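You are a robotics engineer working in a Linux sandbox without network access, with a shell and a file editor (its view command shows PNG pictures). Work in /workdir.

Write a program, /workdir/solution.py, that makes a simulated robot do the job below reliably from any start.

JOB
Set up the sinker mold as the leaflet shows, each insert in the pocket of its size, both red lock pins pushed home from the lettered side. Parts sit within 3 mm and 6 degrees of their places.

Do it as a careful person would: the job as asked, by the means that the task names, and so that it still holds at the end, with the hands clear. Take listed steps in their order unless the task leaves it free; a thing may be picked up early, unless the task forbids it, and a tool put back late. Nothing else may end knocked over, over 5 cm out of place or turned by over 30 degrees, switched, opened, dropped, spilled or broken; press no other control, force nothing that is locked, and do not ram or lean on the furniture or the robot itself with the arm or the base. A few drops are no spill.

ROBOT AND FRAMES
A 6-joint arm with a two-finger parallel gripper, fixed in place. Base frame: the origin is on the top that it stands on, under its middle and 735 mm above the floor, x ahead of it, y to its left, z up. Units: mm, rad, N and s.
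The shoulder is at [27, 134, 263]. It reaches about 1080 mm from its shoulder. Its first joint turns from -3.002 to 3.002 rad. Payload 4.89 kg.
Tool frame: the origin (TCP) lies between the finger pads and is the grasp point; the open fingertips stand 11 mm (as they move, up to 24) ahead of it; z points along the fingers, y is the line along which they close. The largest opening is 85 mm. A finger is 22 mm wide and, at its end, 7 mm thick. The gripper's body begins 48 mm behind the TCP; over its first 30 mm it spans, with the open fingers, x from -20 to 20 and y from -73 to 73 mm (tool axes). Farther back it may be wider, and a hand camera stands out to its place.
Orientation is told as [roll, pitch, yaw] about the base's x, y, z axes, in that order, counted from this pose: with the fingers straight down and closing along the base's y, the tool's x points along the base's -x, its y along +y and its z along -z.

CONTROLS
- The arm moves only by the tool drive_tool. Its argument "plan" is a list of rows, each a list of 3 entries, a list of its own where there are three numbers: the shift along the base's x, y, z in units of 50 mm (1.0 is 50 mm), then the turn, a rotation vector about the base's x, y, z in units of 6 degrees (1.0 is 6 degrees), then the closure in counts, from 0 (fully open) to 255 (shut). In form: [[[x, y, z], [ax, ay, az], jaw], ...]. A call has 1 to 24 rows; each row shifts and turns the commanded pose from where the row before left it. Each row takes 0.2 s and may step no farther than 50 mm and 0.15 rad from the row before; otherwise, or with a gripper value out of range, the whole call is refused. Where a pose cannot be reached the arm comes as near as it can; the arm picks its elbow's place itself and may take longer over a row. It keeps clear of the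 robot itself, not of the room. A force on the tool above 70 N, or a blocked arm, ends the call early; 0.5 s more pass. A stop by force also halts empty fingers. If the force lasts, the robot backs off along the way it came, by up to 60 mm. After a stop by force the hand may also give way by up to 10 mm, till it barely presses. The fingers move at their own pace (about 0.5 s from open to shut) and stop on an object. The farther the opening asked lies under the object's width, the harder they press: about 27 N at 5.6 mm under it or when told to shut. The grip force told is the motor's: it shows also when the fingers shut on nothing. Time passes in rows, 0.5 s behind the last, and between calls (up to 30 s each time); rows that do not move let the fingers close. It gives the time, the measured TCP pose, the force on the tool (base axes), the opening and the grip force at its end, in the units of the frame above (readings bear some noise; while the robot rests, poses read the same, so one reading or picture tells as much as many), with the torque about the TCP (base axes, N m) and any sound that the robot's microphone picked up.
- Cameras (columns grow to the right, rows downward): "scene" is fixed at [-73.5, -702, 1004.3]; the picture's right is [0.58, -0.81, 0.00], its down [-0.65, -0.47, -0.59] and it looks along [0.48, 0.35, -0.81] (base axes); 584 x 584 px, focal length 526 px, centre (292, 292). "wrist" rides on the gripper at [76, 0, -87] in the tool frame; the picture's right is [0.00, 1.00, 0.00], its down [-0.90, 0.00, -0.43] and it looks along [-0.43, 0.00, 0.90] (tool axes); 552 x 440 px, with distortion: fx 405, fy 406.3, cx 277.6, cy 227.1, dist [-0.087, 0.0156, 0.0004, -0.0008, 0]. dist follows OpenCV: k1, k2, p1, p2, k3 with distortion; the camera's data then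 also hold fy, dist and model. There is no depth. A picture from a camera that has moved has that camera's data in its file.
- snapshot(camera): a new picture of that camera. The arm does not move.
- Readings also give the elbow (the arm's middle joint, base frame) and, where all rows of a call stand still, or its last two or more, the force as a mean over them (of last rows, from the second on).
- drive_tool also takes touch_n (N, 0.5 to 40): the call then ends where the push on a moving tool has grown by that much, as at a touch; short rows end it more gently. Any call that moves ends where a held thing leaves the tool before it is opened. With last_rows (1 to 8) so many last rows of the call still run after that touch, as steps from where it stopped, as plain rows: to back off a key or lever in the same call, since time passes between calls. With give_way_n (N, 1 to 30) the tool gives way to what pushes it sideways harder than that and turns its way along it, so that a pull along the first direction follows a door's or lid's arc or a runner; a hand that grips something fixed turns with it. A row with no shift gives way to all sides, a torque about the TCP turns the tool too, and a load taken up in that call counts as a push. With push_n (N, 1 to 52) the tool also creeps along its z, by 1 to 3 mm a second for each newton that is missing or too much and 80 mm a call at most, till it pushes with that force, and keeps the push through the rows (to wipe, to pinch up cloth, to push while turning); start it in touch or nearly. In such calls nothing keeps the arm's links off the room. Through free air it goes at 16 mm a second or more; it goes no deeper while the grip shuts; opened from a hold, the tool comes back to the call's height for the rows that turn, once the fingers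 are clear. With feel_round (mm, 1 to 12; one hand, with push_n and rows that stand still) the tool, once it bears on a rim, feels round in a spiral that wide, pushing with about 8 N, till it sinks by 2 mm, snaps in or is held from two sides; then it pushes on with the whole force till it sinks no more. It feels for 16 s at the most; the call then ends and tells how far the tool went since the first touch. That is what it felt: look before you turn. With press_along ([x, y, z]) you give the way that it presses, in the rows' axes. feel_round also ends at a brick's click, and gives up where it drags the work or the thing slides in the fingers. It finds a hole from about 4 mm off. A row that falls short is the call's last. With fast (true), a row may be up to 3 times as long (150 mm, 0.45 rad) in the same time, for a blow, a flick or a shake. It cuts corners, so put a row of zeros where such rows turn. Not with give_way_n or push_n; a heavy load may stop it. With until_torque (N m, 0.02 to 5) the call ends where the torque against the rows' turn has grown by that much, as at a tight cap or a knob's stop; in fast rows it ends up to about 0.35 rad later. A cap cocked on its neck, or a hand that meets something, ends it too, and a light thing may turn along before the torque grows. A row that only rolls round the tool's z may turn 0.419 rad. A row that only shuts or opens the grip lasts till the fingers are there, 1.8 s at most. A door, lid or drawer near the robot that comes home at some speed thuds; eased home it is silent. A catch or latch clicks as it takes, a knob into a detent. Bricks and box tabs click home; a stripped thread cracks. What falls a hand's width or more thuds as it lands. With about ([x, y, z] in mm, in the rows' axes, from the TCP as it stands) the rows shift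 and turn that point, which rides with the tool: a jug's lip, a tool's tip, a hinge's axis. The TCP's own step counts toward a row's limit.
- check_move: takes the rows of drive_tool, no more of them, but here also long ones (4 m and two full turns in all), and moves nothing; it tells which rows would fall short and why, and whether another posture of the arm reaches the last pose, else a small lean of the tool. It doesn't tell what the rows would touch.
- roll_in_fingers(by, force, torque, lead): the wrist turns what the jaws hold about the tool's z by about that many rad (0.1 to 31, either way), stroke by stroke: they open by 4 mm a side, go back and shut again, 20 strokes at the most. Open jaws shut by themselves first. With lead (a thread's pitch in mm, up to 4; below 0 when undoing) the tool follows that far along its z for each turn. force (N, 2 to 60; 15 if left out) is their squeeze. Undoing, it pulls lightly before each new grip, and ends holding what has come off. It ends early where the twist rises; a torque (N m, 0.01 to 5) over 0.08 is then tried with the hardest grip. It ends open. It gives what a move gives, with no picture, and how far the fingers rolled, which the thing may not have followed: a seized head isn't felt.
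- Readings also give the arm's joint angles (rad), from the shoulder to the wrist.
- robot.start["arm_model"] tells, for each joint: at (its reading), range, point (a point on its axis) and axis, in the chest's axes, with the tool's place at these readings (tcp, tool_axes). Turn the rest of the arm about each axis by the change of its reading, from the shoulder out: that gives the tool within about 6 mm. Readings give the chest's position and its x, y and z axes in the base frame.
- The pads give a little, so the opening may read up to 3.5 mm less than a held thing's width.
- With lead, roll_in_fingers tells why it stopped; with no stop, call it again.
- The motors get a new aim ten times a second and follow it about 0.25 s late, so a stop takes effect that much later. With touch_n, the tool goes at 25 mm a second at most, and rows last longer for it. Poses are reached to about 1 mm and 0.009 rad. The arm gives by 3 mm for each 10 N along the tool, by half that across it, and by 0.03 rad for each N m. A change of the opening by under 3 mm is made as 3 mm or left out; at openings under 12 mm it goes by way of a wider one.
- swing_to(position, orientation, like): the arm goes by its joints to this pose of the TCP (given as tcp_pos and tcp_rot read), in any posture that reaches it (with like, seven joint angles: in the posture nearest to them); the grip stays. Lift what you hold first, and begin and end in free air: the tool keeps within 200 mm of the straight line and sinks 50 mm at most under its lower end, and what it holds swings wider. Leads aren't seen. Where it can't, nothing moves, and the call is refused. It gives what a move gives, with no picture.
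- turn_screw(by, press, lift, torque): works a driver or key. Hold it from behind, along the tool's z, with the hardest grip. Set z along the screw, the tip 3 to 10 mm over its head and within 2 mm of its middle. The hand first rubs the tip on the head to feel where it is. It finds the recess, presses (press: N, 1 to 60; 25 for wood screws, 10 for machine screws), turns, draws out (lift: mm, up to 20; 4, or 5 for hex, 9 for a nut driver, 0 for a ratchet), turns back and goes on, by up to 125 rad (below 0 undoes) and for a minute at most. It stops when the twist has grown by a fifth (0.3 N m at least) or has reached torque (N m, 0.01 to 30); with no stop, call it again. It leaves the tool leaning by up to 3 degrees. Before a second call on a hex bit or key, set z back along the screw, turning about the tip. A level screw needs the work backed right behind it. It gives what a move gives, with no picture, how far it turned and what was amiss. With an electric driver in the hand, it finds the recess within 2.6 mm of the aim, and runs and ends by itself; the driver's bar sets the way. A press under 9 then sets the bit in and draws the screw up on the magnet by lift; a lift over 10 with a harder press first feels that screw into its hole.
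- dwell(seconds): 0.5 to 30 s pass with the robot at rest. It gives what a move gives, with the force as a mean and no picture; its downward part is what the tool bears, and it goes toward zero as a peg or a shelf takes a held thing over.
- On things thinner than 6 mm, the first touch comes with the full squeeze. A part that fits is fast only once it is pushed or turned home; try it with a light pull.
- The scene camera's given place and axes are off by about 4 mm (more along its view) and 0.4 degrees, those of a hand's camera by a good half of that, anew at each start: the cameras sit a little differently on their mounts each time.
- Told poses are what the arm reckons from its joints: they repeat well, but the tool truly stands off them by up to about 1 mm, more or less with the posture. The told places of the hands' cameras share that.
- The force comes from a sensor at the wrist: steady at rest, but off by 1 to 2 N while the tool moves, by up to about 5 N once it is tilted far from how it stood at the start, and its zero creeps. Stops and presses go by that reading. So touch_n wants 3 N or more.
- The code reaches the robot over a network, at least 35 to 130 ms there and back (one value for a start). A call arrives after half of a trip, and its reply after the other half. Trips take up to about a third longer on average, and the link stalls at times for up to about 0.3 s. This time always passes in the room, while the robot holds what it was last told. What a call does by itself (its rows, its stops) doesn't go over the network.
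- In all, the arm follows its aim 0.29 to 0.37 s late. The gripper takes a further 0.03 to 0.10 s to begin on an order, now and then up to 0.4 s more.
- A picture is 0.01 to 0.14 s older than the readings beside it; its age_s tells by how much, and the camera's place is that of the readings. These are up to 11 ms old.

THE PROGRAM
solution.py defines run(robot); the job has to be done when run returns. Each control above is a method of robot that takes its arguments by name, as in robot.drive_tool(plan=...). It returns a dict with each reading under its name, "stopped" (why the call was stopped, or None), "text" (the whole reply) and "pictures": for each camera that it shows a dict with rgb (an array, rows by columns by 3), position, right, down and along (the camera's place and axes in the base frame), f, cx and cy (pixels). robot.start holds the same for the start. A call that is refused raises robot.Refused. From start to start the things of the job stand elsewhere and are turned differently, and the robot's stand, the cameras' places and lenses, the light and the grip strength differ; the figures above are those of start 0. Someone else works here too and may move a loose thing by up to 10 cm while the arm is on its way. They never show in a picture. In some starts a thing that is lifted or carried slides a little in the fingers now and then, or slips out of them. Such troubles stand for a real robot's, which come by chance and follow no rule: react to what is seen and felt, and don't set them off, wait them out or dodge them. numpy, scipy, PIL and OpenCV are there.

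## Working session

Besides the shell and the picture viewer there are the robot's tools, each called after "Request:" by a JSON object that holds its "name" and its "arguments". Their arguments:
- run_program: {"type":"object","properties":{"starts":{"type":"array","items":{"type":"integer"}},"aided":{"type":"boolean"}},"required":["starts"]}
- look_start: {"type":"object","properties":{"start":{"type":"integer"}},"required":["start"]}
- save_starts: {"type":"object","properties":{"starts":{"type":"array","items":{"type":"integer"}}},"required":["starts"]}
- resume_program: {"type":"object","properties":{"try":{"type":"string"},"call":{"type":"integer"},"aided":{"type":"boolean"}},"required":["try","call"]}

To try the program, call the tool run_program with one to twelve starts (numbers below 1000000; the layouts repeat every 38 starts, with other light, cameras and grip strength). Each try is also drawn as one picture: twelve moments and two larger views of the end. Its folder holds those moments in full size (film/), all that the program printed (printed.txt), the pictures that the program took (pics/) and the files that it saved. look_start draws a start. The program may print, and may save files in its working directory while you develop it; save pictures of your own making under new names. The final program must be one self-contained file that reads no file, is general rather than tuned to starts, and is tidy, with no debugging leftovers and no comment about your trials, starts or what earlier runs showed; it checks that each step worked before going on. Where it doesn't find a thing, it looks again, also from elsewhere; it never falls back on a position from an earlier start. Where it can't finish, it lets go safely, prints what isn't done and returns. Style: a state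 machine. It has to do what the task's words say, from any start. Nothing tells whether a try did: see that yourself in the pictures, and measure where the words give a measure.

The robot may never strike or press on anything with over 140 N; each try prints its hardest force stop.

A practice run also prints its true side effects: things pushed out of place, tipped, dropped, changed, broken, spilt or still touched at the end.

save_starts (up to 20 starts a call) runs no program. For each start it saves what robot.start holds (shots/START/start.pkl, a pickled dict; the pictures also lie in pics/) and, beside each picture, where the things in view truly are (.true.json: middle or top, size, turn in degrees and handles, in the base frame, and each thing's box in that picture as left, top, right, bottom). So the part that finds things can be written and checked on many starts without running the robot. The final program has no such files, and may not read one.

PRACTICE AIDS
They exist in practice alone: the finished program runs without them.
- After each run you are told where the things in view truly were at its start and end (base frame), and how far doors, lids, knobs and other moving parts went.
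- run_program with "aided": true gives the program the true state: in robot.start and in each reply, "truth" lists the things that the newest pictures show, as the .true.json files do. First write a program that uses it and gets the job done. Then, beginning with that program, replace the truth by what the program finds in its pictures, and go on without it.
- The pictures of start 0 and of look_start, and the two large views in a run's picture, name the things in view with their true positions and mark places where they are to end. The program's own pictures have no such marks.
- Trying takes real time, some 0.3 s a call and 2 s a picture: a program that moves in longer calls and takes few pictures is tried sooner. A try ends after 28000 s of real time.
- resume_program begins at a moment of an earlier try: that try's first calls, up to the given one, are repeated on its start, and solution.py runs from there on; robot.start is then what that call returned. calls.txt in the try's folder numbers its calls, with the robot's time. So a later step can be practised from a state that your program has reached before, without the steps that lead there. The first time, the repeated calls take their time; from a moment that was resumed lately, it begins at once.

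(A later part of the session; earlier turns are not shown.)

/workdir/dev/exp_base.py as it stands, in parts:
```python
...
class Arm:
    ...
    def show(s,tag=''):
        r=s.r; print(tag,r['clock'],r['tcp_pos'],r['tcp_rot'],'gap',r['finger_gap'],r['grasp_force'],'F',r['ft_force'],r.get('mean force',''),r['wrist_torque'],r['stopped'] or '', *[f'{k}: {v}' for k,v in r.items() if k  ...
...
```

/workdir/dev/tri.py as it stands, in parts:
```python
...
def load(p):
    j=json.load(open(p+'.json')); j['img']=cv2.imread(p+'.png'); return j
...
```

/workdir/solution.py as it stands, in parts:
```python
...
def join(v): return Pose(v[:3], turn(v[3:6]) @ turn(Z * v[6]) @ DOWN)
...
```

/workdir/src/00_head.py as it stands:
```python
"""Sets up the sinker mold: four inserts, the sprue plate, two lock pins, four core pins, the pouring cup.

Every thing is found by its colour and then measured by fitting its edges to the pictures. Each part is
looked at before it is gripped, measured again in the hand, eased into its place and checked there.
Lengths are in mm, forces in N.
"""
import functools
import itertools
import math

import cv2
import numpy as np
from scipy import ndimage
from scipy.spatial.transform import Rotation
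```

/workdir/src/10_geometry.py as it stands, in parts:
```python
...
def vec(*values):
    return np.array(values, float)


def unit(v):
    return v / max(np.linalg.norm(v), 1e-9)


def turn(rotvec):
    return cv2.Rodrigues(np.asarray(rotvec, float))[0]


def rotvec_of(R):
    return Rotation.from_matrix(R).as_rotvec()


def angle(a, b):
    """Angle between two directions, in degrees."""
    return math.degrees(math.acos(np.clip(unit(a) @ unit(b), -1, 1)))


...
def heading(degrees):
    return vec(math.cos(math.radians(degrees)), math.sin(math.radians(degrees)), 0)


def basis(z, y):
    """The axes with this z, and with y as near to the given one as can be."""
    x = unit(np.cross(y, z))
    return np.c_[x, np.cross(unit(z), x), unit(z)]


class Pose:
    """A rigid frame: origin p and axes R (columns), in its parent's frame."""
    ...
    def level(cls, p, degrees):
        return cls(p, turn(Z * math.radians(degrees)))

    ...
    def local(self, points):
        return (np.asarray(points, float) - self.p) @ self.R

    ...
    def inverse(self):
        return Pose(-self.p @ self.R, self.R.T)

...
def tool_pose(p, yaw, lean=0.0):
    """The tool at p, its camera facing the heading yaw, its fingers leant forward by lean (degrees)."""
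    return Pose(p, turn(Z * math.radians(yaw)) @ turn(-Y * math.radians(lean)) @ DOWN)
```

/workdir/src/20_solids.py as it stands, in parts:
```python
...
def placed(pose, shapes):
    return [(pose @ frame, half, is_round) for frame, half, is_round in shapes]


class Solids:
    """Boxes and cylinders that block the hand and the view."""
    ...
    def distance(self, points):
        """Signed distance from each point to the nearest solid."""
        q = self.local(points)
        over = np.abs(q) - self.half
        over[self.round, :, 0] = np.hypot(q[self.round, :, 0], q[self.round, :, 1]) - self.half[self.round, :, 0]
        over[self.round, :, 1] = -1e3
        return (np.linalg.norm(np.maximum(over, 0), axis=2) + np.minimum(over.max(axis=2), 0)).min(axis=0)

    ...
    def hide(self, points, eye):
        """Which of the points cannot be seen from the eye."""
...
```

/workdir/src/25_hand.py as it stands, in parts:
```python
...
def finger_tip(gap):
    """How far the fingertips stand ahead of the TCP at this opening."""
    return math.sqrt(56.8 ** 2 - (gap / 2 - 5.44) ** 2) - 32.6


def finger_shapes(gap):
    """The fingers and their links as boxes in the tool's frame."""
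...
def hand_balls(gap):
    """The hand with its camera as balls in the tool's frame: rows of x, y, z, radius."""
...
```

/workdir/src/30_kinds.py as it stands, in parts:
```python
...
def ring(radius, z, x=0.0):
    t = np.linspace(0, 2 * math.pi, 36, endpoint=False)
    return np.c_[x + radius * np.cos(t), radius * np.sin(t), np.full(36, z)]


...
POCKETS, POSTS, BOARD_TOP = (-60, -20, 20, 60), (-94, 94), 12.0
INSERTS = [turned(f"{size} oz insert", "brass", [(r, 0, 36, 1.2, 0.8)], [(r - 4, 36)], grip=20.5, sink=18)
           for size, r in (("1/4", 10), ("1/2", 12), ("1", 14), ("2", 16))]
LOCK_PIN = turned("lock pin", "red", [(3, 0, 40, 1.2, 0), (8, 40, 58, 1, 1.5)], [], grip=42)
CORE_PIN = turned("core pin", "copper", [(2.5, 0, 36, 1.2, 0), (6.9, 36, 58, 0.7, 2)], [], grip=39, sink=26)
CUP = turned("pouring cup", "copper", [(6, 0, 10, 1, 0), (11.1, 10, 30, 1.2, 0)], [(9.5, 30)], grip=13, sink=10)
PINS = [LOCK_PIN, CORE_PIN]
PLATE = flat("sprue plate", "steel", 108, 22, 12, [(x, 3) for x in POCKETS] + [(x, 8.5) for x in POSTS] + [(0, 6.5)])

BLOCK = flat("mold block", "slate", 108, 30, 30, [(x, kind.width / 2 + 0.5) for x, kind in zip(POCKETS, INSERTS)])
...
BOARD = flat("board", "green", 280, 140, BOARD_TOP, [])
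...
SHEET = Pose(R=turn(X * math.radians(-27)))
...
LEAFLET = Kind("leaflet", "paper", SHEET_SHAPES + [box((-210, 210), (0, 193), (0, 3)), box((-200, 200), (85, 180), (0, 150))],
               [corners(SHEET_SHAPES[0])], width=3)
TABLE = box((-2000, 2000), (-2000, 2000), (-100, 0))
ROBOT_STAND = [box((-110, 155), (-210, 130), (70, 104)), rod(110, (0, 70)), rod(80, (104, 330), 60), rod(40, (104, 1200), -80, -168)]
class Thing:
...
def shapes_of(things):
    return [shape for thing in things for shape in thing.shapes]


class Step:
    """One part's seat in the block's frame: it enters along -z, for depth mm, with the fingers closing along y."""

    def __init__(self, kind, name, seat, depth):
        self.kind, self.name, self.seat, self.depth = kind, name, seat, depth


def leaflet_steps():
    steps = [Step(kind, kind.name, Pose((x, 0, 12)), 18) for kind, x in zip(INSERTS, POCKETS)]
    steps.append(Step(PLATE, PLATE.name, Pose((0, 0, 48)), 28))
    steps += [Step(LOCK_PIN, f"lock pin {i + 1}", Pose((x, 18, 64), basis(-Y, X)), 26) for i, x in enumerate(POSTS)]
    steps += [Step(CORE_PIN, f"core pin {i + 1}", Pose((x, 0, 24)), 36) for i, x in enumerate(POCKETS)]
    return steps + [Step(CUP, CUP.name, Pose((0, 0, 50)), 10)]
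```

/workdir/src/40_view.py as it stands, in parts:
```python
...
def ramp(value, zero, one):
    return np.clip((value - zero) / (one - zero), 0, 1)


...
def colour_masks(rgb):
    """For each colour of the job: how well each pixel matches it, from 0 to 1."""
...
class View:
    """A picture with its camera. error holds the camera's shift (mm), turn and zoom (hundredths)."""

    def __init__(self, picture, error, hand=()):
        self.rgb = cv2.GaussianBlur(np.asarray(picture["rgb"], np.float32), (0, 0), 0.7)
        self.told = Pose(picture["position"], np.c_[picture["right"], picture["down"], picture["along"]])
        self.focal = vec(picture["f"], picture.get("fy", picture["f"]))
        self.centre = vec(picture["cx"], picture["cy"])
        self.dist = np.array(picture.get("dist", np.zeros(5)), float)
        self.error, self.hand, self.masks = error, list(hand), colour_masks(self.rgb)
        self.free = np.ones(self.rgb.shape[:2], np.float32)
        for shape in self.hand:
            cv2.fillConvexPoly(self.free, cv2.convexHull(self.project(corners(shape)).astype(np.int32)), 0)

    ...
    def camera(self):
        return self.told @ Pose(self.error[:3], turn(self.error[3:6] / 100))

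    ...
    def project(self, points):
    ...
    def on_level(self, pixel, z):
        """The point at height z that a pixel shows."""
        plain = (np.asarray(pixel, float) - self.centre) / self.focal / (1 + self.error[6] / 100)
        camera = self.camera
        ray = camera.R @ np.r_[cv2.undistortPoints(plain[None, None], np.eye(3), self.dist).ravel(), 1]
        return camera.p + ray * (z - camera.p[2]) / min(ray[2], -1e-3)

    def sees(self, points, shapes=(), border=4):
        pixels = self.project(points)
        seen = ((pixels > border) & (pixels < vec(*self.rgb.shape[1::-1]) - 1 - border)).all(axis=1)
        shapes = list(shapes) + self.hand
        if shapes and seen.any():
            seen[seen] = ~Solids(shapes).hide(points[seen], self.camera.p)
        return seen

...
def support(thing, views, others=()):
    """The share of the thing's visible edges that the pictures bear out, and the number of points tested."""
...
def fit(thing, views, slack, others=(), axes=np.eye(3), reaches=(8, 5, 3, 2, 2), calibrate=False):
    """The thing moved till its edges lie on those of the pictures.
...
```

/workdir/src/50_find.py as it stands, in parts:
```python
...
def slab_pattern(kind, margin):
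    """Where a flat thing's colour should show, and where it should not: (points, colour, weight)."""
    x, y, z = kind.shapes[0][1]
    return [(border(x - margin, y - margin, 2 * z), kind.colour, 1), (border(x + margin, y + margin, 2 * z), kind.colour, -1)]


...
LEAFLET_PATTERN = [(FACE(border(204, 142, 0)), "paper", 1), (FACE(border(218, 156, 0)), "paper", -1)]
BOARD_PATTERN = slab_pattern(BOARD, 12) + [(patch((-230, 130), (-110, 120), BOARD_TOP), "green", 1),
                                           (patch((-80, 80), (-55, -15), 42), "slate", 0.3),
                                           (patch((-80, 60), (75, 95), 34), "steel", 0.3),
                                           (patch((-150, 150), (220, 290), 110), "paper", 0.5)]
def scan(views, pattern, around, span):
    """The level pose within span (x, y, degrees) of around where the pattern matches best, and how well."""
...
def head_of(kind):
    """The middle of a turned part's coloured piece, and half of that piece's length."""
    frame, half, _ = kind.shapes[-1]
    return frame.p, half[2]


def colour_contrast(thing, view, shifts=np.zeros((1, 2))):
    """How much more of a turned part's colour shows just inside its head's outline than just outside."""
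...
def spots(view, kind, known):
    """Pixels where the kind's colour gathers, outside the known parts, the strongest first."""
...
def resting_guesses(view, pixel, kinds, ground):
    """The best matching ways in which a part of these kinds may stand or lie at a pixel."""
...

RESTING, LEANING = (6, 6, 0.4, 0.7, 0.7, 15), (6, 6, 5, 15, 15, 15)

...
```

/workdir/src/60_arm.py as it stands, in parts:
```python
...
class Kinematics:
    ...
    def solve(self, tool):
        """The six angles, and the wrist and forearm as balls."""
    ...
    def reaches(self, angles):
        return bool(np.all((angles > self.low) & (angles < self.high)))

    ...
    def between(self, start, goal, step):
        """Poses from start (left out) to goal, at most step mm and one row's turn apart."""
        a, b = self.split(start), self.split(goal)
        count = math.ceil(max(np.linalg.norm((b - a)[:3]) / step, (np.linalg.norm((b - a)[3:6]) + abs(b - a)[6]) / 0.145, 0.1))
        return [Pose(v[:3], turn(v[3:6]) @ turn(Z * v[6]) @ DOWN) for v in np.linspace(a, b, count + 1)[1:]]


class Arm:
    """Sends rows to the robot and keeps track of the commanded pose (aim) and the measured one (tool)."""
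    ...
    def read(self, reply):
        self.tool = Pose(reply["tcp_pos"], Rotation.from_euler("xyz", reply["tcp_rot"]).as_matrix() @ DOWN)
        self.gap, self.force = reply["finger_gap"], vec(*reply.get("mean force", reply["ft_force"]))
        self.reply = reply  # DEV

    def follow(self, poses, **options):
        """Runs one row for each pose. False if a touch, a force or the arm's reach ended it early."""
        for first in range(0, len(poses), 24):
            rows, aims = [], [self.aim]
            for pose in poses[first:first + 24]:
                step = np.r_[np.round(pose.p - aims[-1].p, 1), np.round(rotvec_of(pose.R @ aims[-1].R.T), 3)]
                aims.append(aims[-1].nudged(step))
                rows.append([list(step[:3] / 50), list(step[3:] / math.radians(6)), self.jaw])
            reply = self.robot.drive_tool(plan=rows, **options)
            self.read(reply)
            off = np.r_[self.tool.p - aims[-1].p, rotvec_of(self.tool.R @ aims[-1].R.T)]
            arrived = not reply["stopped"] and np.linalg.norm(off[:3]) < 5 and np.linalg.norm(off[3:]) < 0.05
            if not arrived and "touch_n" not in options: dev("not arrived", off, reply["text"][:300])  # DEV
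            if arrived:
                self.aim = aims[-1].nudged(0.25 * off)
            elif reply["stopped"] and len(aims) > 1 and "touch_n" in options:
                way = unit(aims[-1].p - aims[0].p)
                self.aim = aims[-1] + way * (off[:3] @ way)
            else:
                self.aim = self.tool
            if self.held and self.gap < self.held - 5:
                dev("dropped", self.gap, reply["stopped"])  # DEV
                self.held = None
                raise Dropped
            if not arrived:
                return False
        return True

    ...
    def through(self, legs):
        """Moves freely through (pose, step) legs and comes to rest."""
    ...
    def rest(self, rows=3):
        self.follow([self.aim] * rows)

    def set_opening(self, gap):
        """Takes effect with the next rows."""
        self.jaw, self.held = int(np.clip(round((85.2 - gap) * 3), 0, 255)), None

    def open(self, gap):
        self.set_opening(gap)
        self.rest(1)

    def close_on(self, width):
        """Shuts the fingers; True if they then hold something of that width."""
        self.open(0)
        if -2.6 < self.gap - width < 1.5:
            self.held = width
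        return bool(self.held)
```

```bash
cd /workdir; python - <<'E'
import re
def sub(f,a,b):
    s=open(f).read(); assert a in s,(f,a); open(f,'w').write(s.replace(a,b))
sub('src/00_head.py','import functools\n','import collections\nimport functools\nimport heapq\n')
f='src/30_kinds.py'
sub(f,'''PINS = [LOCK_PIN, CORE_PIN]
''','''PINS = [LOCK_PIN, CORE_PIN]
ALIKE = {"brass": INSERTS, "red": [LOCK_PIN], "copper": [CORE_PIN, CUP]}
''')
s=open(f).read()
s=s[:s.index('class Step:')]+'''class Step:
    """One part's seat in the block's frame: it enters along -z, for depth mm, with the fingers closing along y.

    base is the thing that it enters; part and base are looked at with the part off the seat by stand_off.
    """

    def __init__(self, kind, name, seat, depth, base, stand_off):
        self.kind, self.name, self.seat, self.depth = kind, name, seat, depth
        self.base, self.stand_off = base, seat.z * depth + stand_off


def leaflet_steps():
    block, plate = Thing(BLOCK, Pose()), Thing(PLATE, Pose((0, 0, 48)))
    beside, before = vec(0, -40, 14), vec(0, -16, 0)
    steps = [Step(kind, kind.name, Pose((x, 0, 12)), 18, block, beside) for kind, x in zip(INSERTS, POCKETS)]
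    steps.append(Step(PLATE, PLATE.name, plate.pose, 28, block, beside))
    for number, x in enumerate(POSTS, 1):
        steps.append(Step(LOCK_PIN, f"lock pin {number}", Pose((x, 18, 64), basis(-Y, X)), 26, block, before))
    for number, x in enumerate(POCKETS, 1):
        steps.append(Step(CORE_PIN, f"core pin {number}", Pose((x, 0, 24)), 36, plate, beside))
    return steps + [Step(CUP, CUP.name, Pose((0, 0, 50)), 10, plate, beside)]
'''
open(f,'w').write(s)
f='src/40_view.py'
sub(f,'''    def __init__(self, picture, error, hand=()):''','''    def __init__(self, picture, error, mount=None, gap=None):''')
sub(f,'''"""A picture with its camera. error holds the camera's shift (mm), turn and zoom (hundredths)."""''','''"""A picture with its camera. error holds the camera's shift (mm), turn and zoom (hundredths).

    For the hand's camera, mount is the tool's pose in the camera's frame and gap the fingers' opening.
    """''')
sub(f,'''        self.error, self.hand, self.masks = error, list(hand), colour_masks(self.rgb)
''','''        self.error, self.masks = error, colour_masks(self.rgb)
        self.tool = mount and self.told @ mount
        self.hand = placed(self.tool, finger_shapes(gap)) if mount else []
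''')
f='src/50_find.py'
s=open(f).read()
s=s[:s.index('RESTING, LEANING')]+'''RESTING, LEANING, LEVEL = (6, 6, 0.4, 0.7, 0.7, 15), (6, 6, 5, 15, 15, 15), (8, 8, 0.2, 0.1, 0.1, 3)


class Sighting(Thing):
    """A part as the pictures show it: score (0 to 1) tells how surely, evidence ranks rival readings."""

    def __init__(self, thing, views, others, doubt=0.0):
        super().__init__(thing.kind, thing.pose)
        share, count = support(thing, views, others)
        contrast = max(colour_contrast(thing, view)[0] for view in views)
        self.score = share * ramp(count, 10, 50) * ramp(contrast, 0.0, 0.25) - doubt
        self.evidence = (self.score + 0.4 * contrast - 0.55) * math.sqrt(count)


def identify(guesses, views, others):
    """The best of the guesses once fitted. A part counts as leaning only where that fits far better."""
    resting = [Sighting(fit(thing, views, RESTING, others, reaches=(5, 3, 2)), views, others) for thing in guesses]
    resting.sort(key=lambda seen: -seen.evidence)
    leaning = [Sighting(fit(seen, views, LEANING, others, reaches=(6, 6, 4, 3, 2)), views, others, 0.1)
               for seen in resting[:5] if len(views) > 1]
    return max(resting + leaning, key=lambda seen: seen.evidence, default=None)


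def search(views, kinds, ground, others, known):
    """Sightings of all turned parts of these kinds that the views show beside the known ones."""
    found = []
    for view in views:
        for pixel in spots(view, kinds[0], known + [seen for seen in found if seen.score > 0.7])[:8]:
            near = [other for other in views if other is view or other.sees(view.on_level(pixel, 25)[None])[0]]
            seen = identify(resting_guesses(view, pixel, kinds, ground), near, others)
            if seen and seen.score > 0.4:
                found.append(seen)
    kept = []
    for seen in sorted(found, key=lambda sighting: -sighting.evidence):
        head = seen.pose(head_of(seen.kind)[0])[None]
        if all(Solids(other.shapes).distance(head)[0] > 4 for other in known + kept):
            kept.append(seen)
    return kept


def find_flat(kind, views, around, span, others=()):
    """The block or the plate, level, within span of the pose around."""
    pose, _ = scan(views, slab_pattern(kind, 5), around, span)
    return Sighting(fit(Thing(kind, pose), views, LEVEL, others, reaches=(12, 8, 5, 3, 2)), views, others)
'''
open(f,'w').write(s)
f='src/60_arm.py'
sub(f,'way = unit(aims[-1].p - aims[0].p)','way = unit(aims[-1].p - aims[-2].p)')
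sub(f,'elif reply["stopped"] and len(aims) > 1 and "touch_n" in options:','elif reply["stopped"] and "touch_n" in options:')
s=open(f).read()
s+='''
    def push_in(self, way, depth):
        """Eases the tool on by depth, slowly at both ends and giving way sideways. Returns how far it fell short."""
        stations = np.r_[np.arange(0.8, 8, 0.8), np.arange(10, depth - 3, 3), np.arange(depth - 3, depth + 3.1)]
        self.rest()
        line, start, zero, gone = self.aim, self.tool.p, self.force, 0.0
        for _ in range(10):
            ahead = stations[stations > gone + 0.5]
            free = self.follow([line + way * station for station in ahead], touch_n=3.5)
            before, gone = gone, (self.tool.p - start) @ way
            dev("push", free, gone, depth, self.force - zero)  # DEV
            if free or gone > depth - 0.7 or gone < before + 0.5:
                break
            self.rest()
            sideways = self.force - zero - way * ((self.force - zero) @ way)
            if np.linalg.norm(sideways) > 1:
                line = line + unit(sideways) * min(np.linalg.norm(sideways) / 5, 1)
        return depth - gone
'''
open(f,'w').write(s)
E
cat > src/70_plan.py <<'E'


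# ---------------------------------------------------------------- planning grips, places and routes

class Grip:
    """A way to take a part: the tool's pose, and hold, the part's pose in the tool's frame."""

    def __init__(self, thing, tool, cost):
        self.tool, self.cost, self.opening = tool, cost, None
        held = tool.inverse() @ thing.pose
        self.hold = Pose(held.p, basis(held.z, Y))


def plate_grips(thing):
    pose, tip = thing.pose, finger_tip(PLATE.width)
    for sign, (height, cost) in itertools.product((1, -1), ((-5, 0), (2, 6))):
        yield Grip(thing, Pose(pose(Z * (height + tip)), basis(-pose.z, sign * pose.y)), cost)


def turned_grips(thing, board_yaw):
    """Grips across a turned part. pitch is the angle between the fingers and its axis, 0 from the head's end."""
    kind, axis, tip = thing.kind, thing.pose.z, finger_tip(thing.kind.width)
    head = head_of(kind)[0][2]
    if 40 < thing.tilt < 140:
        sides, pitches = [Z], {30: 3, 45: 0, 60: 5, 90: 0, 135: 0}
    else:
        sides, pitches = [heading(board_yaw + a) for a in range(0, 360, 15)], {0: 0, 30: 0, 45: 0, 110: 0, 135: 0}
    for side, pitch, sign in itertools.product(sides, pitches, (1, -1)):
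        side, sin, cos = basis(axis, side)[:, 1], math.sin(math.radians(pitch)), math.cos(math.radians(pitch))
        R = basis(-cos * axis - sin * side, sign * np.cross(axis, side))
        lean = angle(R[:, 2], -Z)
        if lean > 63:
            continue
        if pitch == 0:
            yield Grip(thing, Pose(thing.pose(Z * (kind.grip + tip)), R), 0)
            continue
        # The pad's leading corner goes past the axis by dip, level with the place along.
        corner = R[:, 2] * tip - R[:, 0] * np.sign(R[:, 0] @ side) * 11 * min(abs(90 - pitch) / 40, 1)
        floor = 38 if kind is CORE_PIN else 5
        along = head + 5 * (kind is LOCK_PIN) if pitch >= 90 else max(head, floor + 22 * sin)
        for dip in {min(kind.width / 2 - 2, 11), 11}:
            tool = Pose(thing.pose(Z * along) - dip * side - corner, R)
            yield Grip(thing, tool, pitches[pitch] + 0.1 * lean + 11 - dip)


def resting_poses(kind, board, lying):
    """Poses in which a part may be set down on the board, with the fingers closing along their y."""
    if kind is PLATE:
        return [board @ Pose.level((-10, 85, 22), yaw) for yaw in (0, 180)]
    lie = Pose((0, -head_of(kind)[0][2], kind.width / 2), basis(Y, X))
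    ways = [lie, lie @ Pose.level((0, 0, 0), 180)] if lying else [Pose()]
    yaws = (180,) if kind is LOCK_PIN else range(0, 360, 45)
    places = itertools.product(range(-240, 141, 38), range(-110, 111, 37), yaws, ways)
    return [board @ Pose.level((x, y, BOARD_TOP), yaw) @ way for x, y, yaw, way in places]


def cheapest_first(options, extra_cost):
    """Yields (cost, item) options in the order of cost plus extra_cost(item), leaving out those where that is None."""
    heap = [(cost, False, number, item) for number, (cost, item) in enumerate(options)]
    heapq.heapify(heap)
    while heap:
        cost, complete, number, item = heapq.heappop(heap)
        if complete:
            yield item
        elif (extra := extra_cost(item)) is not None:
            heapq.heappush(heap, (cost + extra, True, number, item))


class Planner:
    """Judges poses of the tool among a set of obstacles."""

    def __init__(self, arm, shapes):
        self.arm, self.joints = arm, arm.joints
        self.shapes = shapes + [TABLE] + ROBOT_STAND
        self.solids = Solids(self.shapes)

    def room(self, tool, gap, load=None):
        """The least free room round hand, wrist and load at a pose; very low where the arm cannot reach."""
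        angles, wrist = self.joints.solve(tool)
        if not self.joints.reaches(angles):
            return -1e3
        hand = hand_balls(gap)
        balls = [np.c_[tool(hand[:, :3]), hand[:, 3]], wrist]
        if load:
            balls.append(np.c_[(tool @ load.pose)(load.kind.probes), np.zeros(len(load.kind.probes))])
        balls = np.vstack(balls)
        return (self.solids.distance(balls[:, :3]) - balls[:, 3]).min()

    def effort(self, tool):
        """A small cost for turning the wrist far and for nearing its singular pose."""
        here, there = self.joints.solve(self.arm.aim)[0], self.joints.solve(tool)[0]
        return abs(there[5] - here[5]) + 3 * (there[4] - math.pi / 2) ** 2

    def descent_cost(self, tool, gap, least=1.0):
        """The cost of coming straight down to a pose, higher in a tight place; None if it cannot be done."""
        if self.room(tool, gap) < least:
            return None
        room = min(self.room(tool + Z * height, gap) for height in (7, 18, 35, 60))
        return None if room < least else 2 * max(8 - room, 0) + self.effort(tool)

    def grip_cost(self, grip, width):
        """Also picks the grip's opening: a narrow one where a wide one has no room."""
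        for extra, cost in ((16, 0), (8, 6)):
            tight = self.descent_cost(grip.tool, width + extra)
            if tight is not None and self.room(grip.tool, width) > 1:
                grip.opening = width + extra
                return cost + tight
        return None

    def seating(self, load, block, step):
        """The tool's pose that has the load home, its tip in the camera's view; None if this hold allows none."""
        def cost(tool):
            tight = self.descent_cost(tool, load.kind.width + 8, least=0)
            return tight if tight is None else tight + 5 * (block.local(tool.p)[0] * (tool.x @ block.x) < -30)

        tools = [block @ step.seat @ Pose.level((0, 0, 0), spin) @ load.pose.inverse() for spin in (0, 180)]
        options = [(0, tool) for tool in tools if load.pose.p[0] > -12 and angle(tool.z, -Z) < 56]
        return next(cheapest_first(options, cost), None)

    def setting_down(self, load, board, lying):
        """The tool's pose that rests the load on a free place of the board; None if this hold allows none."""
        def cost(tool):
            middle = (tool @ load.pose)(load.kind.middle)
            free = self.solids.distance(np.c_[ring(22, 0)[::4, :2] + middle[:2], np.full(9, 38)]).min()
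            if load.kind is not PLATE and free < 18 or self.room(tool + Z * 4, load.kind.width, load) < 2:
                return None
            tight = self.descent_cost(tool, load.kind.width + 16)
            return tight if tight is None else tight + 26 - min(free, 26)

        tools = [pose @ load.pose.inverse() for pose in resting_poses(load.kind, board, lying)]
        options = [(np.linalg.norm(tool.p - board((-60, -60, 0))) / 40, tool) for tool in tools if angle(tool.z, -Z) < 65]
        return next(cheapest_first(options, cost), None)

    def route(self, goal, gap, load, hub):
        """Up, across and down to the goal, no higher than need be; by way of the hub if straight across fails."""
        start = self.arm.aim
        if np.linalg.norm((goal.p - start.p)[:2]) < 12 and np.linalg.norm(rotvec_of(goal.R @ start.R.T)) < 0.2:
            height = max(start.p[2], goal.p[2])
            return [Pose(np.r_[stop.p[:2], height], stop.R) for stop in (start, goal)]
        airspace = Planner(self.arm, self.shapes + [(TABLE[0] + Z * 44, *TABLE[1:])])
        for by_hub, height in itertools.product((False, True), np.arange(max(start.p[2], goal.p[2]), 640, 12)):
            stops = [Pose(np.r_[stop.p[:2], height], stop.R) for stop in [start] + [hub] * by_hub + [goal]]
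            poses = (pose for a, b in zip(stops, stops[1:]) for pose in [a] + self.joints.between(a, b, 14))
            if all(airspace.room(pose, gap, load) > 11 for pose in poses):
                return stops
        raise Blocked

    def viewpoint(self, point, height, yaws, gap, load=None, back=0.0):
        """A pose from which the camera sees a point, the TCP height above it and back short of it."""
        def cost(tool):
            clear = self.room(tool, gap, load) > 14 and not self.solids.hide((point + Z * 8)[None], tool((76, 0, -87)))[0]
            return 0 if clear else None

        options = []
        for (rank, yaw), lean, more in itertools.product(enumerate(yaws), (0, 18, -18, 36), (0, 45, 110)):
            tool = tool_pose(point, yaw, lean)
            options.append((2 * rank + 0.25 * abs(lean) + 0.08 * more, tool + tool.x * back - tool.z * (height + more)))
        return next(cheapest_first(options, cost), None)
E
cat > src/75_bench.py <<'E'


# ---------------------------------------------------------------- the bench

class Bench:
    """The things on the table as last seen, and the moves and looks among them."""

    def __init__(self, robot):
        self.robot, self.arm = robot, Arm(robot)
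        self.camera_error = np.zeros(7)
        self.mount = View(robot.start["pictures"]["wrist"], self.camera_error).told.inverse() @ self.arm.tool
        self.board = self.block = self.leaflet = self.load = None
        self.done, self.loose = [], []

    def seated(self):
        return [Thing(step.kind, self.block.pose @ step.seat) for step in self.done]

    def shapes(self, *left_out):
        things = [self.board, self.block, self.leaflet] + self.seated() + self.loose
        return shapes_of(thing for thing in things if thing and thing not in left_out)

    def ground(self):
        """What a loose part may rest on."""
        plates = [thing for thing in self.seated() + self.loose if thing.kind is PLATE]
        return Solids(shapes_of([self.board, self.block] + plates))

    def planner(self, *left_out):
        return Planner(self.arm, self.shapes(*left_out))

    def go(self, goal):
        hub = tool_pose(self.board.pose((80, -20, 0)), self.board.pose.yaw - 45)
        gap = max(self.arm.gap, 85.2 - self.arm.jaw / 3)
        stops = self.planner().route(goal, gap, self.load, hub)
        self.arm.through([(stops[0], 20 if self.load else 30)] + [(stop, 48) for stop in stops[1:]] + [(goal, 30)])

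    def look(self, goal=None):
        if goal:
            self.go(goal)
        picture = self.robot.snapshot(camera="wrist")["pictures"]["wrist"]
        return View(picture, self.camera_error, self.mount, self.arm.gap)

    def look_at(self, point, height, yaw, back=0.0):
        """A view of a point, the camera facing yaw if the arm can manage that; None if it cannot be seen."""
        if not self.load:
            self.arm.set_opening(85)
        yaws = [yaw + a for a in (0, 30, -30, 90, -90, 180)]
        goal = self.planner().viewpoint(point, height, yaws, 85, self.load, back)
        return goal and self.look(goal)

    def scene_view(self):
        return View(self.robot.snapshot(camera="scene")["pictures"]["scene"], np.zeros(7))

    def rise(self, height):
        self.arm.through([(self.arm.aim + Z * height, 15)])

    def let_go(self, extra):
        """Opens by extra and lifts the fingers clear. Returns the part as it was left."""
        part, self.load = Thing(self.load.kind, self.arm.tool @ self.load.pose), None
        self.arm.open(part.kind.width + extra)
        self.rise(45)
        return part

    def take_stock(self, views, kinds):
        """Replaces the loose parts of these kinds that the views should show by those that they do show."""
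        self.loose = [thing for thing in self.loose if thing.kind not in kinds
                      or not any(view.sees(thing.middle[None], border=40)[0] for view in views)]
        if PLATE in kinds:
            centre = np.mean([view.on_level(view.centre, 25) for view in views], axis=0)
            levels = [Pose.level((*centre[:2], z), self.board.pose.yaw) for z in (22, BOARD_TOP)]
            found = [find_flat(PLATE, views, level, (220, 220, 90), self.shapes()) for level in levels]
            found = [seen for seen in [max(found, key=lambda seen: seen.evidence)] if seen.score > 0.5]
        else:
            known = [thing for thing in self.seated() + self.loose if thing.kind is not PLATE]
            found = search(views, kinds, self.ground(), self.shapes(self.leaflet), known)
        dev_seen("stock", found)  # DEV
        self.loose += found

    def recognise(self, thing, views):
        """What the views show at a loose thing's place, put on the list in its stead; None if nothing is there."""
        self.loose.remove(thing)
        others = self.shapes(self.leaflet)
        if thing.kind is PLATE:
            seen = Sighting(fit(thing, views, LEVEL, others, reaches=(16, 10, 5, 3, 2)), views, others)
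        else:
            pixel = views[0].project(thing.pose(head_of(thing.kind)[0])[None])[0]
            guesses = resting_guesses(views[0], pixel, ALIKE[thing.kind.colour], self.ground())
            seen = identify([thing] + guesses, views, others)
        dev_seen("recognise", [seen], support(seen, views[:1], others))  # DEV
        if seen.score < 0.45 or support(seen, views[:1], others)[0] < 0.4:
            return None
        self.loose.append(seen)
        return seen

    def measure_load(self, view):
        """Measures how the part lies in the fingers, where it may have slid. False if it is not to be seen."""
        held, others = view.tool @ self.load.pose, self.shapes()
        pads = view.tool(Z * (finger_tip(self.load.kind.width) - 8))
        slack = (1, 0.4, 1, 1, 2, 0.5) if self.load.kind is PLATE else (1, 0.4, 1, 1, 4, 4)
        best, best_share = None, 0.0
        for slide, pivot in itertools.product((0, 3, 6, 10), (0, 8, -8, 18, -18)):
            R = turn(view.tool.y * math.radians(pivot))
            guess = Thing(self.load.kind, Pose(pads + R @ (held.p - pads) - Z * slide, R @ held.R))
            thing = fit(guess, [view], slack, others, axes=view.tool.R)
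            share = support(thing, [view], others)[0] - 0.05 * bool(slide or pivot)
            if share > best_share:
                best, best_share = thing, share
        dev_load(best, best_share, held, view)  # DEV
        if best_share > 0.4:
            self.load = Thing(best.kind, view.tool.inverse() @ best.pose)
        return best_share > 0.4

    def track_mold(self, base, views):
        """Measures the mold anew by its block or its plate. False if it is not where it was."""
        thing = Thing(base.kind, self.block.pose @ base.pose)
        others = [shape for shape in self.shapes(self.block) if np.linalg.norm(shape[0].p - thing.middle) > 1]
        others += placed(views[0].tool @ self.load.pose, self.load.kind.shapes) if self.load else []
        others += self.block.shapes if base.kind is PLATE else []
        seen = fit(thing, views, (2, 2, 0.2, 0.1, 0.1, 0.7), others, reaches=(10, 6, 4, 2, 2))
        share, count = support(seen, views, others)
        dev("mold", share, count, thing.pose.local(seen.pose.p), seen.pose.yaw - thing.pose.yaw)  # DEV
        if share > 0.5 and count > 25:
            self.block = Thing(BLOCK, seen.pose @ base.pose.inverse())
        return share > 0.5 and count > 25

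    def is_seated(self, step, views):
        seat = self.block.pose @ step.seat
        others = [shape for shape in self.shapes() if Solids(placed(seat, step.kind.shapes)).distance(shape[0].p[None])[0] > -1]
        seen = fit(Thing(step.kind, seat), views, (0.7, 0.7, 4, 3, 3, 1), others, axes=seat.R)
        share, count = support(seen, views, others)
        off = seat.local(seen.middle) - step.kind.middle
        dev("seated?", step.name, share, count, off, angle(seen.pose.z, seat.z))  # DEV
        return share > 0.45 and count > 20 and np.linalg.norm(off) < 2.5 and angle(seen.pose.z, seat.z) < 5.5
E
cat > src/80_job.py <<'E'


# ---------------------------------------------------------------- the job

SHOULDER_SWEEP = 224
# Where the part is aimed after each miss, in its seat's axes.
RETRY_OFFSETS = vec((0, 0, 0), (1.2, 0, 0), (-1.2, 0, 0), (0, 1.2, 0), (0, -1.2, 0), (2.4, 0, 0), (-2.4, 0, 0))


class GiveUp(Exception):
    """The job cannot be finished."""


class Job(Bench):
    """The state machine. Each state is a method that returns the next state."""

    def __init__(self, robot):
        super().__init__(robot)
        self.todo, self.visits = leaflet_steps(), collections.Counter()
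        self.leaflet_home = self.target = self.grip = self.stations = self.trouble = None
        self.leaflet_shift, self.close_views, self.last_seen = np.zeros(3), [], None

    step = property(lambda self: self.todo[0])

    def run(self):
        state = self.find_board
        while state:
            self.visits[state.__name__] += 1
            dev("--", state.__name__)  # DEV
            try:
                if self.visits[state.__name__] > 24:
                    raise GiveUp(f"no headway in {state.__name__}")
                state = state()
            except Dropped:
                state = self.after_drop
            except (Blocked, self.robot.Refused):
                dev_trace()  # DEV
                state = self.back_off
            except GiveUp as reason:
                state = None if self.trouble else self.give_up
                self.trouble = self.trouble or str(reason)
        if self.todo:
            print(f"Not done ({self.trouble}): {', '.join(step.name for step in self.todo)}.")
        else:
            print(f"The mold is set up, but: {self.trouble}." if self.trouble else "The mold is set up.")

    # ---- getting to know the bench

    def find_board(self):
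        """Finds board and leaflet in the scene picture; failing that, the hand's camera looks round too."""
        views, attempt = [self.scene_view()], self.visits["find_board"]
        if attempt > 9:
            raise GiveUp("the board is not to be seen")
        if attempt > 1:
            high = np.r_[self.arm.aim.p[:2], 520]
            self.arm.through([(Pose(high, self.arm.aim.R), 48), (tool_pose(high, 45 * attempt - 225, 20), 48)])
            views = [self.scene_view(), self.look()]
        pose, score = scan(views, BOARD_PATTERN, Pose((450, 0, 0)), (550, 700, 180))
        if score < 2:
            return self.find_board
        self.board = fit(Thing(BOARD, pose), views, (20, 20, 0.1, 0.1, 0.1, 4), reaches=(10, 6, 4, 2))
        pose, _ = scan(views, LEAFLET_PATTERN, self.board.pose + self.board.pose.y * 190, (130, 90, 25))
        self.leaflet = Thing(LEAFLET, pose)
        return self.measure_leaflet

    def measure_leaflet(self):
        """The leaflet has to stand outside the shoulder's sweep during the job, and in its old place after it."""
        attempt, pose = self.visits["measure_leaflet"], self.leaflet.pose
        self.arm.set_opening(85)
        view = self.look(tool_pose(pose((50 + 20 * (attempt % 3), 40, 500)), pose.yaw + 90))
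        pose, _ = scan([view], LEAFLET_PATTERN, pose, (110, 90, 15))
        leaflet = fit(Thing(LEAFLET, pose), [view], LEVEL, reaches=(10, 6, 4, 2))
        dev_seen("leaflet", [leaflet], support(leaflet, [view]))  # DEV
        if support(leaflet, [view])[0] < 0.5:
            return self.measure_leaflet
        self.leaflet, self.leaflet_home = leaflet, self.leaflet_home or leaflet.pose
        if self.trouble or not self.todo:
            self.leaflet_shift = (self.leaflet_home.p - leaflet.pose.p) * (1, 1, 0)
            return self.slide_leaflet if np.linalg.norm(self.leaflet_shift) > 12 else self.park
        shifts = np.outer(np.arange(0, 250), leaflet.pose.x)
        corner = (leaflet.pose @ SHEET)((-210, 0, 297))
        radius = np.linalg.norm((corner + shifts - self.arm.joints.origin)[:, :2], axis=1)
        self.leaflet_shift = shifts[np.argmax(radius > SHOULDER_SWEEP + 12)]
        return self.slide_leaflet if radius[0] < SHOULDER_SWEEP else self.survey

    def slide_leaflet(self):
        """Takes the leaflet by its top edge and moves it, just off the table."""
        sheet, arm = self.leaflet.pose @ SHEET, self.arm
        tools = [Pose(sheet((0, 1.5, 272 + finger_tip(3))), basis(-sheet.z, sign * sheet.y)) for sign in (1, -1)]
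        tool = min(tools, key=self.planner().effort)
        arm.set_opening(44)
        self.go(tool + sheet.z * 50)
        dev_look(self)  # DEV
        if arm.line(tool, 5, touch_n=4):
            if arm.close_on(LEAFLET.width):
                arm.through([(tool + Z * 5, 3), (tool + Z * 5 + self.leaflet_shift, 15)])
                dev("leaflet load", arm.force, arm.gap)  # DEV
                arm.line(tool + self.leaflet_shift, 2)
                self.leaflet = Thing(LEAFLET, self.leaflet.pose + self.leaflet_shift)
            arm.open(44)
        arm.through([(arm.aim + sheet.z * 60, 15)])
        return self.measure_leaflet

    def survey(self):
        """Looks over the whole board, calibrates the hand's camera on the block and lists the loose parts."""
        board, yaw = self.board.pose, self.board.pose.yaw
        aside = -15 - 25 * (self.visits["survey"] % 3 - 1)
        views = [self.look_at(board((x, aside, 0)), 245, yaw) for x in (220, 40, -140, -310)]
        views = [view for view in views if view]
        self.block = find_flat(BLOCK, views, board @ Pose((0, -35, BOARD_TOP)), (130, 130, 40))
        dev_seen("block", [self.block])  # DEV
        block = self.block.pose
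        close = [self.look(tool_pose(block((x, 0, 123)), block.yaw + a)) for x, a in ((-25, 0), (0, -90), (25, 180))]
        self.block = fit(self.block, close, (5, 5, 0.3, 0.1, 0.1, 3), calibrate=True, reaches=(14, 10, 8, 5, 3, 2, 2, 2))
        dev_seen("block", [self.block], support(self.block, close), self.camera_error)  # DEV
        if support(self.block, close)[0] < 0.6:
            self.camera_error[:] = 0
            return self.survey
        self.board = fit(self.board, views, (20, 20, 0.1, 0.1, 0.1, 3), self.block.shapes, reaches=(24, 16, 8, 4, 2))
        dev_seen("board", [self.board], support(self.board, views))  # DEV
        for kinds in [[PLATE], *ALIKE.values()]:
            self.take_stock(views, kinds)
        return self.next_step

    # ---- fetching a part

    def next_step(self):
        self.visits.clear()
        self.stations, self.last_seen = None, self.block.pose.p
        return self.choose_part if self.todo else self.check_mold

    def choose_part(self):
        seat = self.block.pose(self.step.seat.p)
        parts = [thing for thing in self.loose if thing.kind is self.step.kind]
        if not parts:
            return self.search_part
        self.target = max(parts, key=lambda part: min(part.score, 0.55) - np.linalg.norm(part.middle - seat) / 5000)
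        self.last_seen, self.close_views = self.target.middle, []
        dev("target", self.step.name)  # DEV
        return self.approach if self.target.tilt < 5 or self.target.kind is LOCK_PIN else self.inspect

    def search_part(self):
        """Looks for the step's part, first where it was last and then farther and farther off."""
        kinds, board = ALIKE.get(self.step.kind.colour, [PLATE]), self.board.pose
        if self.stations is None:
            grid = board(vec(*itertools.product(range(-450, 451, 180), (-230, -30, 150), [0])))
            points = [self.last_seen * (1, 1, 0)] + sorted(grid, key=lambda point: np.linalg.norm(point - self.last_seen))
            self.stations = iter([(point, board.yaw + yaw) for yaw in (90, 0) for point in points])
        for point, yaw in self.stations:
            view = self.look_at(point, 200, yaw, back=20)
            if view:
                self.take_stock([view], kinds)
            if any(thing.kind is self.step.kind for thing in self.loose):
                return self.choose_part
        raise GiveUp(f"the {self.step.kind.name} is not to be found")

    def inspect(self):
        """Looks at a part that lies or leans from its head's end and from the side."""
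        facing = math.degrees(math.atan2(-self.target.pose.z[1], -self.target.pose.z[0]))
        views = [self.look_at(self.target.middle, 105, facing + a, back) for a, back in ((90, 0), (0, 40))]
        self.close_views = [view for view in views[::-1] if view]
        if self.close_views:
            self.target = self.recognise(self.target, self.close_views)
        return self.approach if self.target and self.target.kind is self.step.kind else self.choose_part

    def plan_grip(self):
        """The best grip on the target: one that seats it at once, else one that sets it down for a better grip."""
        part, planner = self.target, self.planner(self.target)
        grips = plate_grips(part) if part.kind is PLATE else turned_grips(part, self.board.pose.yaw)
        usable = cheapest_first([(grip.cost, grip) for grip in grips], lambda grip: planner.grip_cost(grip, part.kind.width))
        ways = [lambda load: planner.seating(load, self.block.pose, self.step),
                lambda load: part.kind not in PINS and planner.setting_down(load, self.board.pose, False),
                lambda load: part.kind is not PLATE and planner.setting_down(load, self.board.pose, True)]
        for way, grips in zip(ways, itertools.tee(usable, len(ways))):
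            for grip in grips:
                if way(Thing(part.kind, grip.hold)):
                    return grip
        raise GiveUp(f"the {part.kind.name} lies where the fingers cannot take it")

    def approach(self):
        """Hovers over the grip and looks again, until the part is where it was thought to be."""
        grip, before = self.plan_grip(), self.target
        dev("grip", grip.tool.p, grip.tool.z, grip.tool.x, grip.opening, grip.hold.p)  # DEV
        self.arm.set_opening(grip.opening + 10)
        view = self.look(grip.tool + Z * max(42, 92 - grip.tool.p[2]))
        self.target = self.recognise(before, [view] + self.close_views)
        if not self.target or self.target.kind is not before.kind:
            return self.choose_part
        if angle(self.target.pose.z, before.pose.z) > 12:
            return self.choose_part
        return self.approach if np.linalg.norm(self.target.middle - before.middle) > 8 else self.take

    def take(self):
        grip, arm, kind = self.plan_grip(), self.arm, self.target.kind
        arm.set_opening(grip.opening)
        self.go(Pose(np.r_[grip.tool.p[:2], max(arm.aim.p[2], grip.tool.p[2] + 30)], grip.tool.R))
        if arm.line(grip.tool, 5, touch_n=5) and arm.close_on(kind.width):
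            self.loose.remove(self.target)
            held = arm.tool.inverse() @ self.target.pose
            dev("held", arm.gap, held.p - grip.hold.p, arm.force)  # DEV
            self.load = Thing(kind, Pose(held.p * (1, 0, 1), basis(held.z * (1, 0, 1), Y)))
            self.stations = None
            return self.align
        dev("missed", arm.gap, arm.tool.p - grip.tool.p)  # DEV
        arm.open(grip.opening)
        self.rise(50)
        view = self.look_at(self.target.middle, 170, self.board.pose.yaw + 90)
        for kinds in ALIKE.values() if view else ():
            self.take_stock([view], kinds)
        return self.choose_part

    def set_down(self):
        """Rests the part on the board, upright if it can be, to take it again in a better way."""
        kind, planner, arm = self.load.kind, self.planner(), self.arm
        tool = kind not in PINS and planner.setting_down(self.load, self.board.pose, False)
        tool = tool or planner.setting_down(self.load, self.board.pose, True)
        if not tool:
            raise GiveUp(f"there is no room to set the {kind.name} down")
        self.go(tool + Z * 16)
        dev_look(self)  # DEV
        arm.follow([tool + Z * height for height in np.r_[13, 10, 7, np.arange(5, -5, -1.2)]], touch_n=3.5)
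        dev("set down", arm.tool.p - tool.p)  # DEV
        self.let_go(16)
        self.loose.append(Thing(kind, tool @ Thing(kind, Pose()).pose))
        return self.give_up if self.trouble else self.choose_part
E
echo
```

```text
(no output)
```

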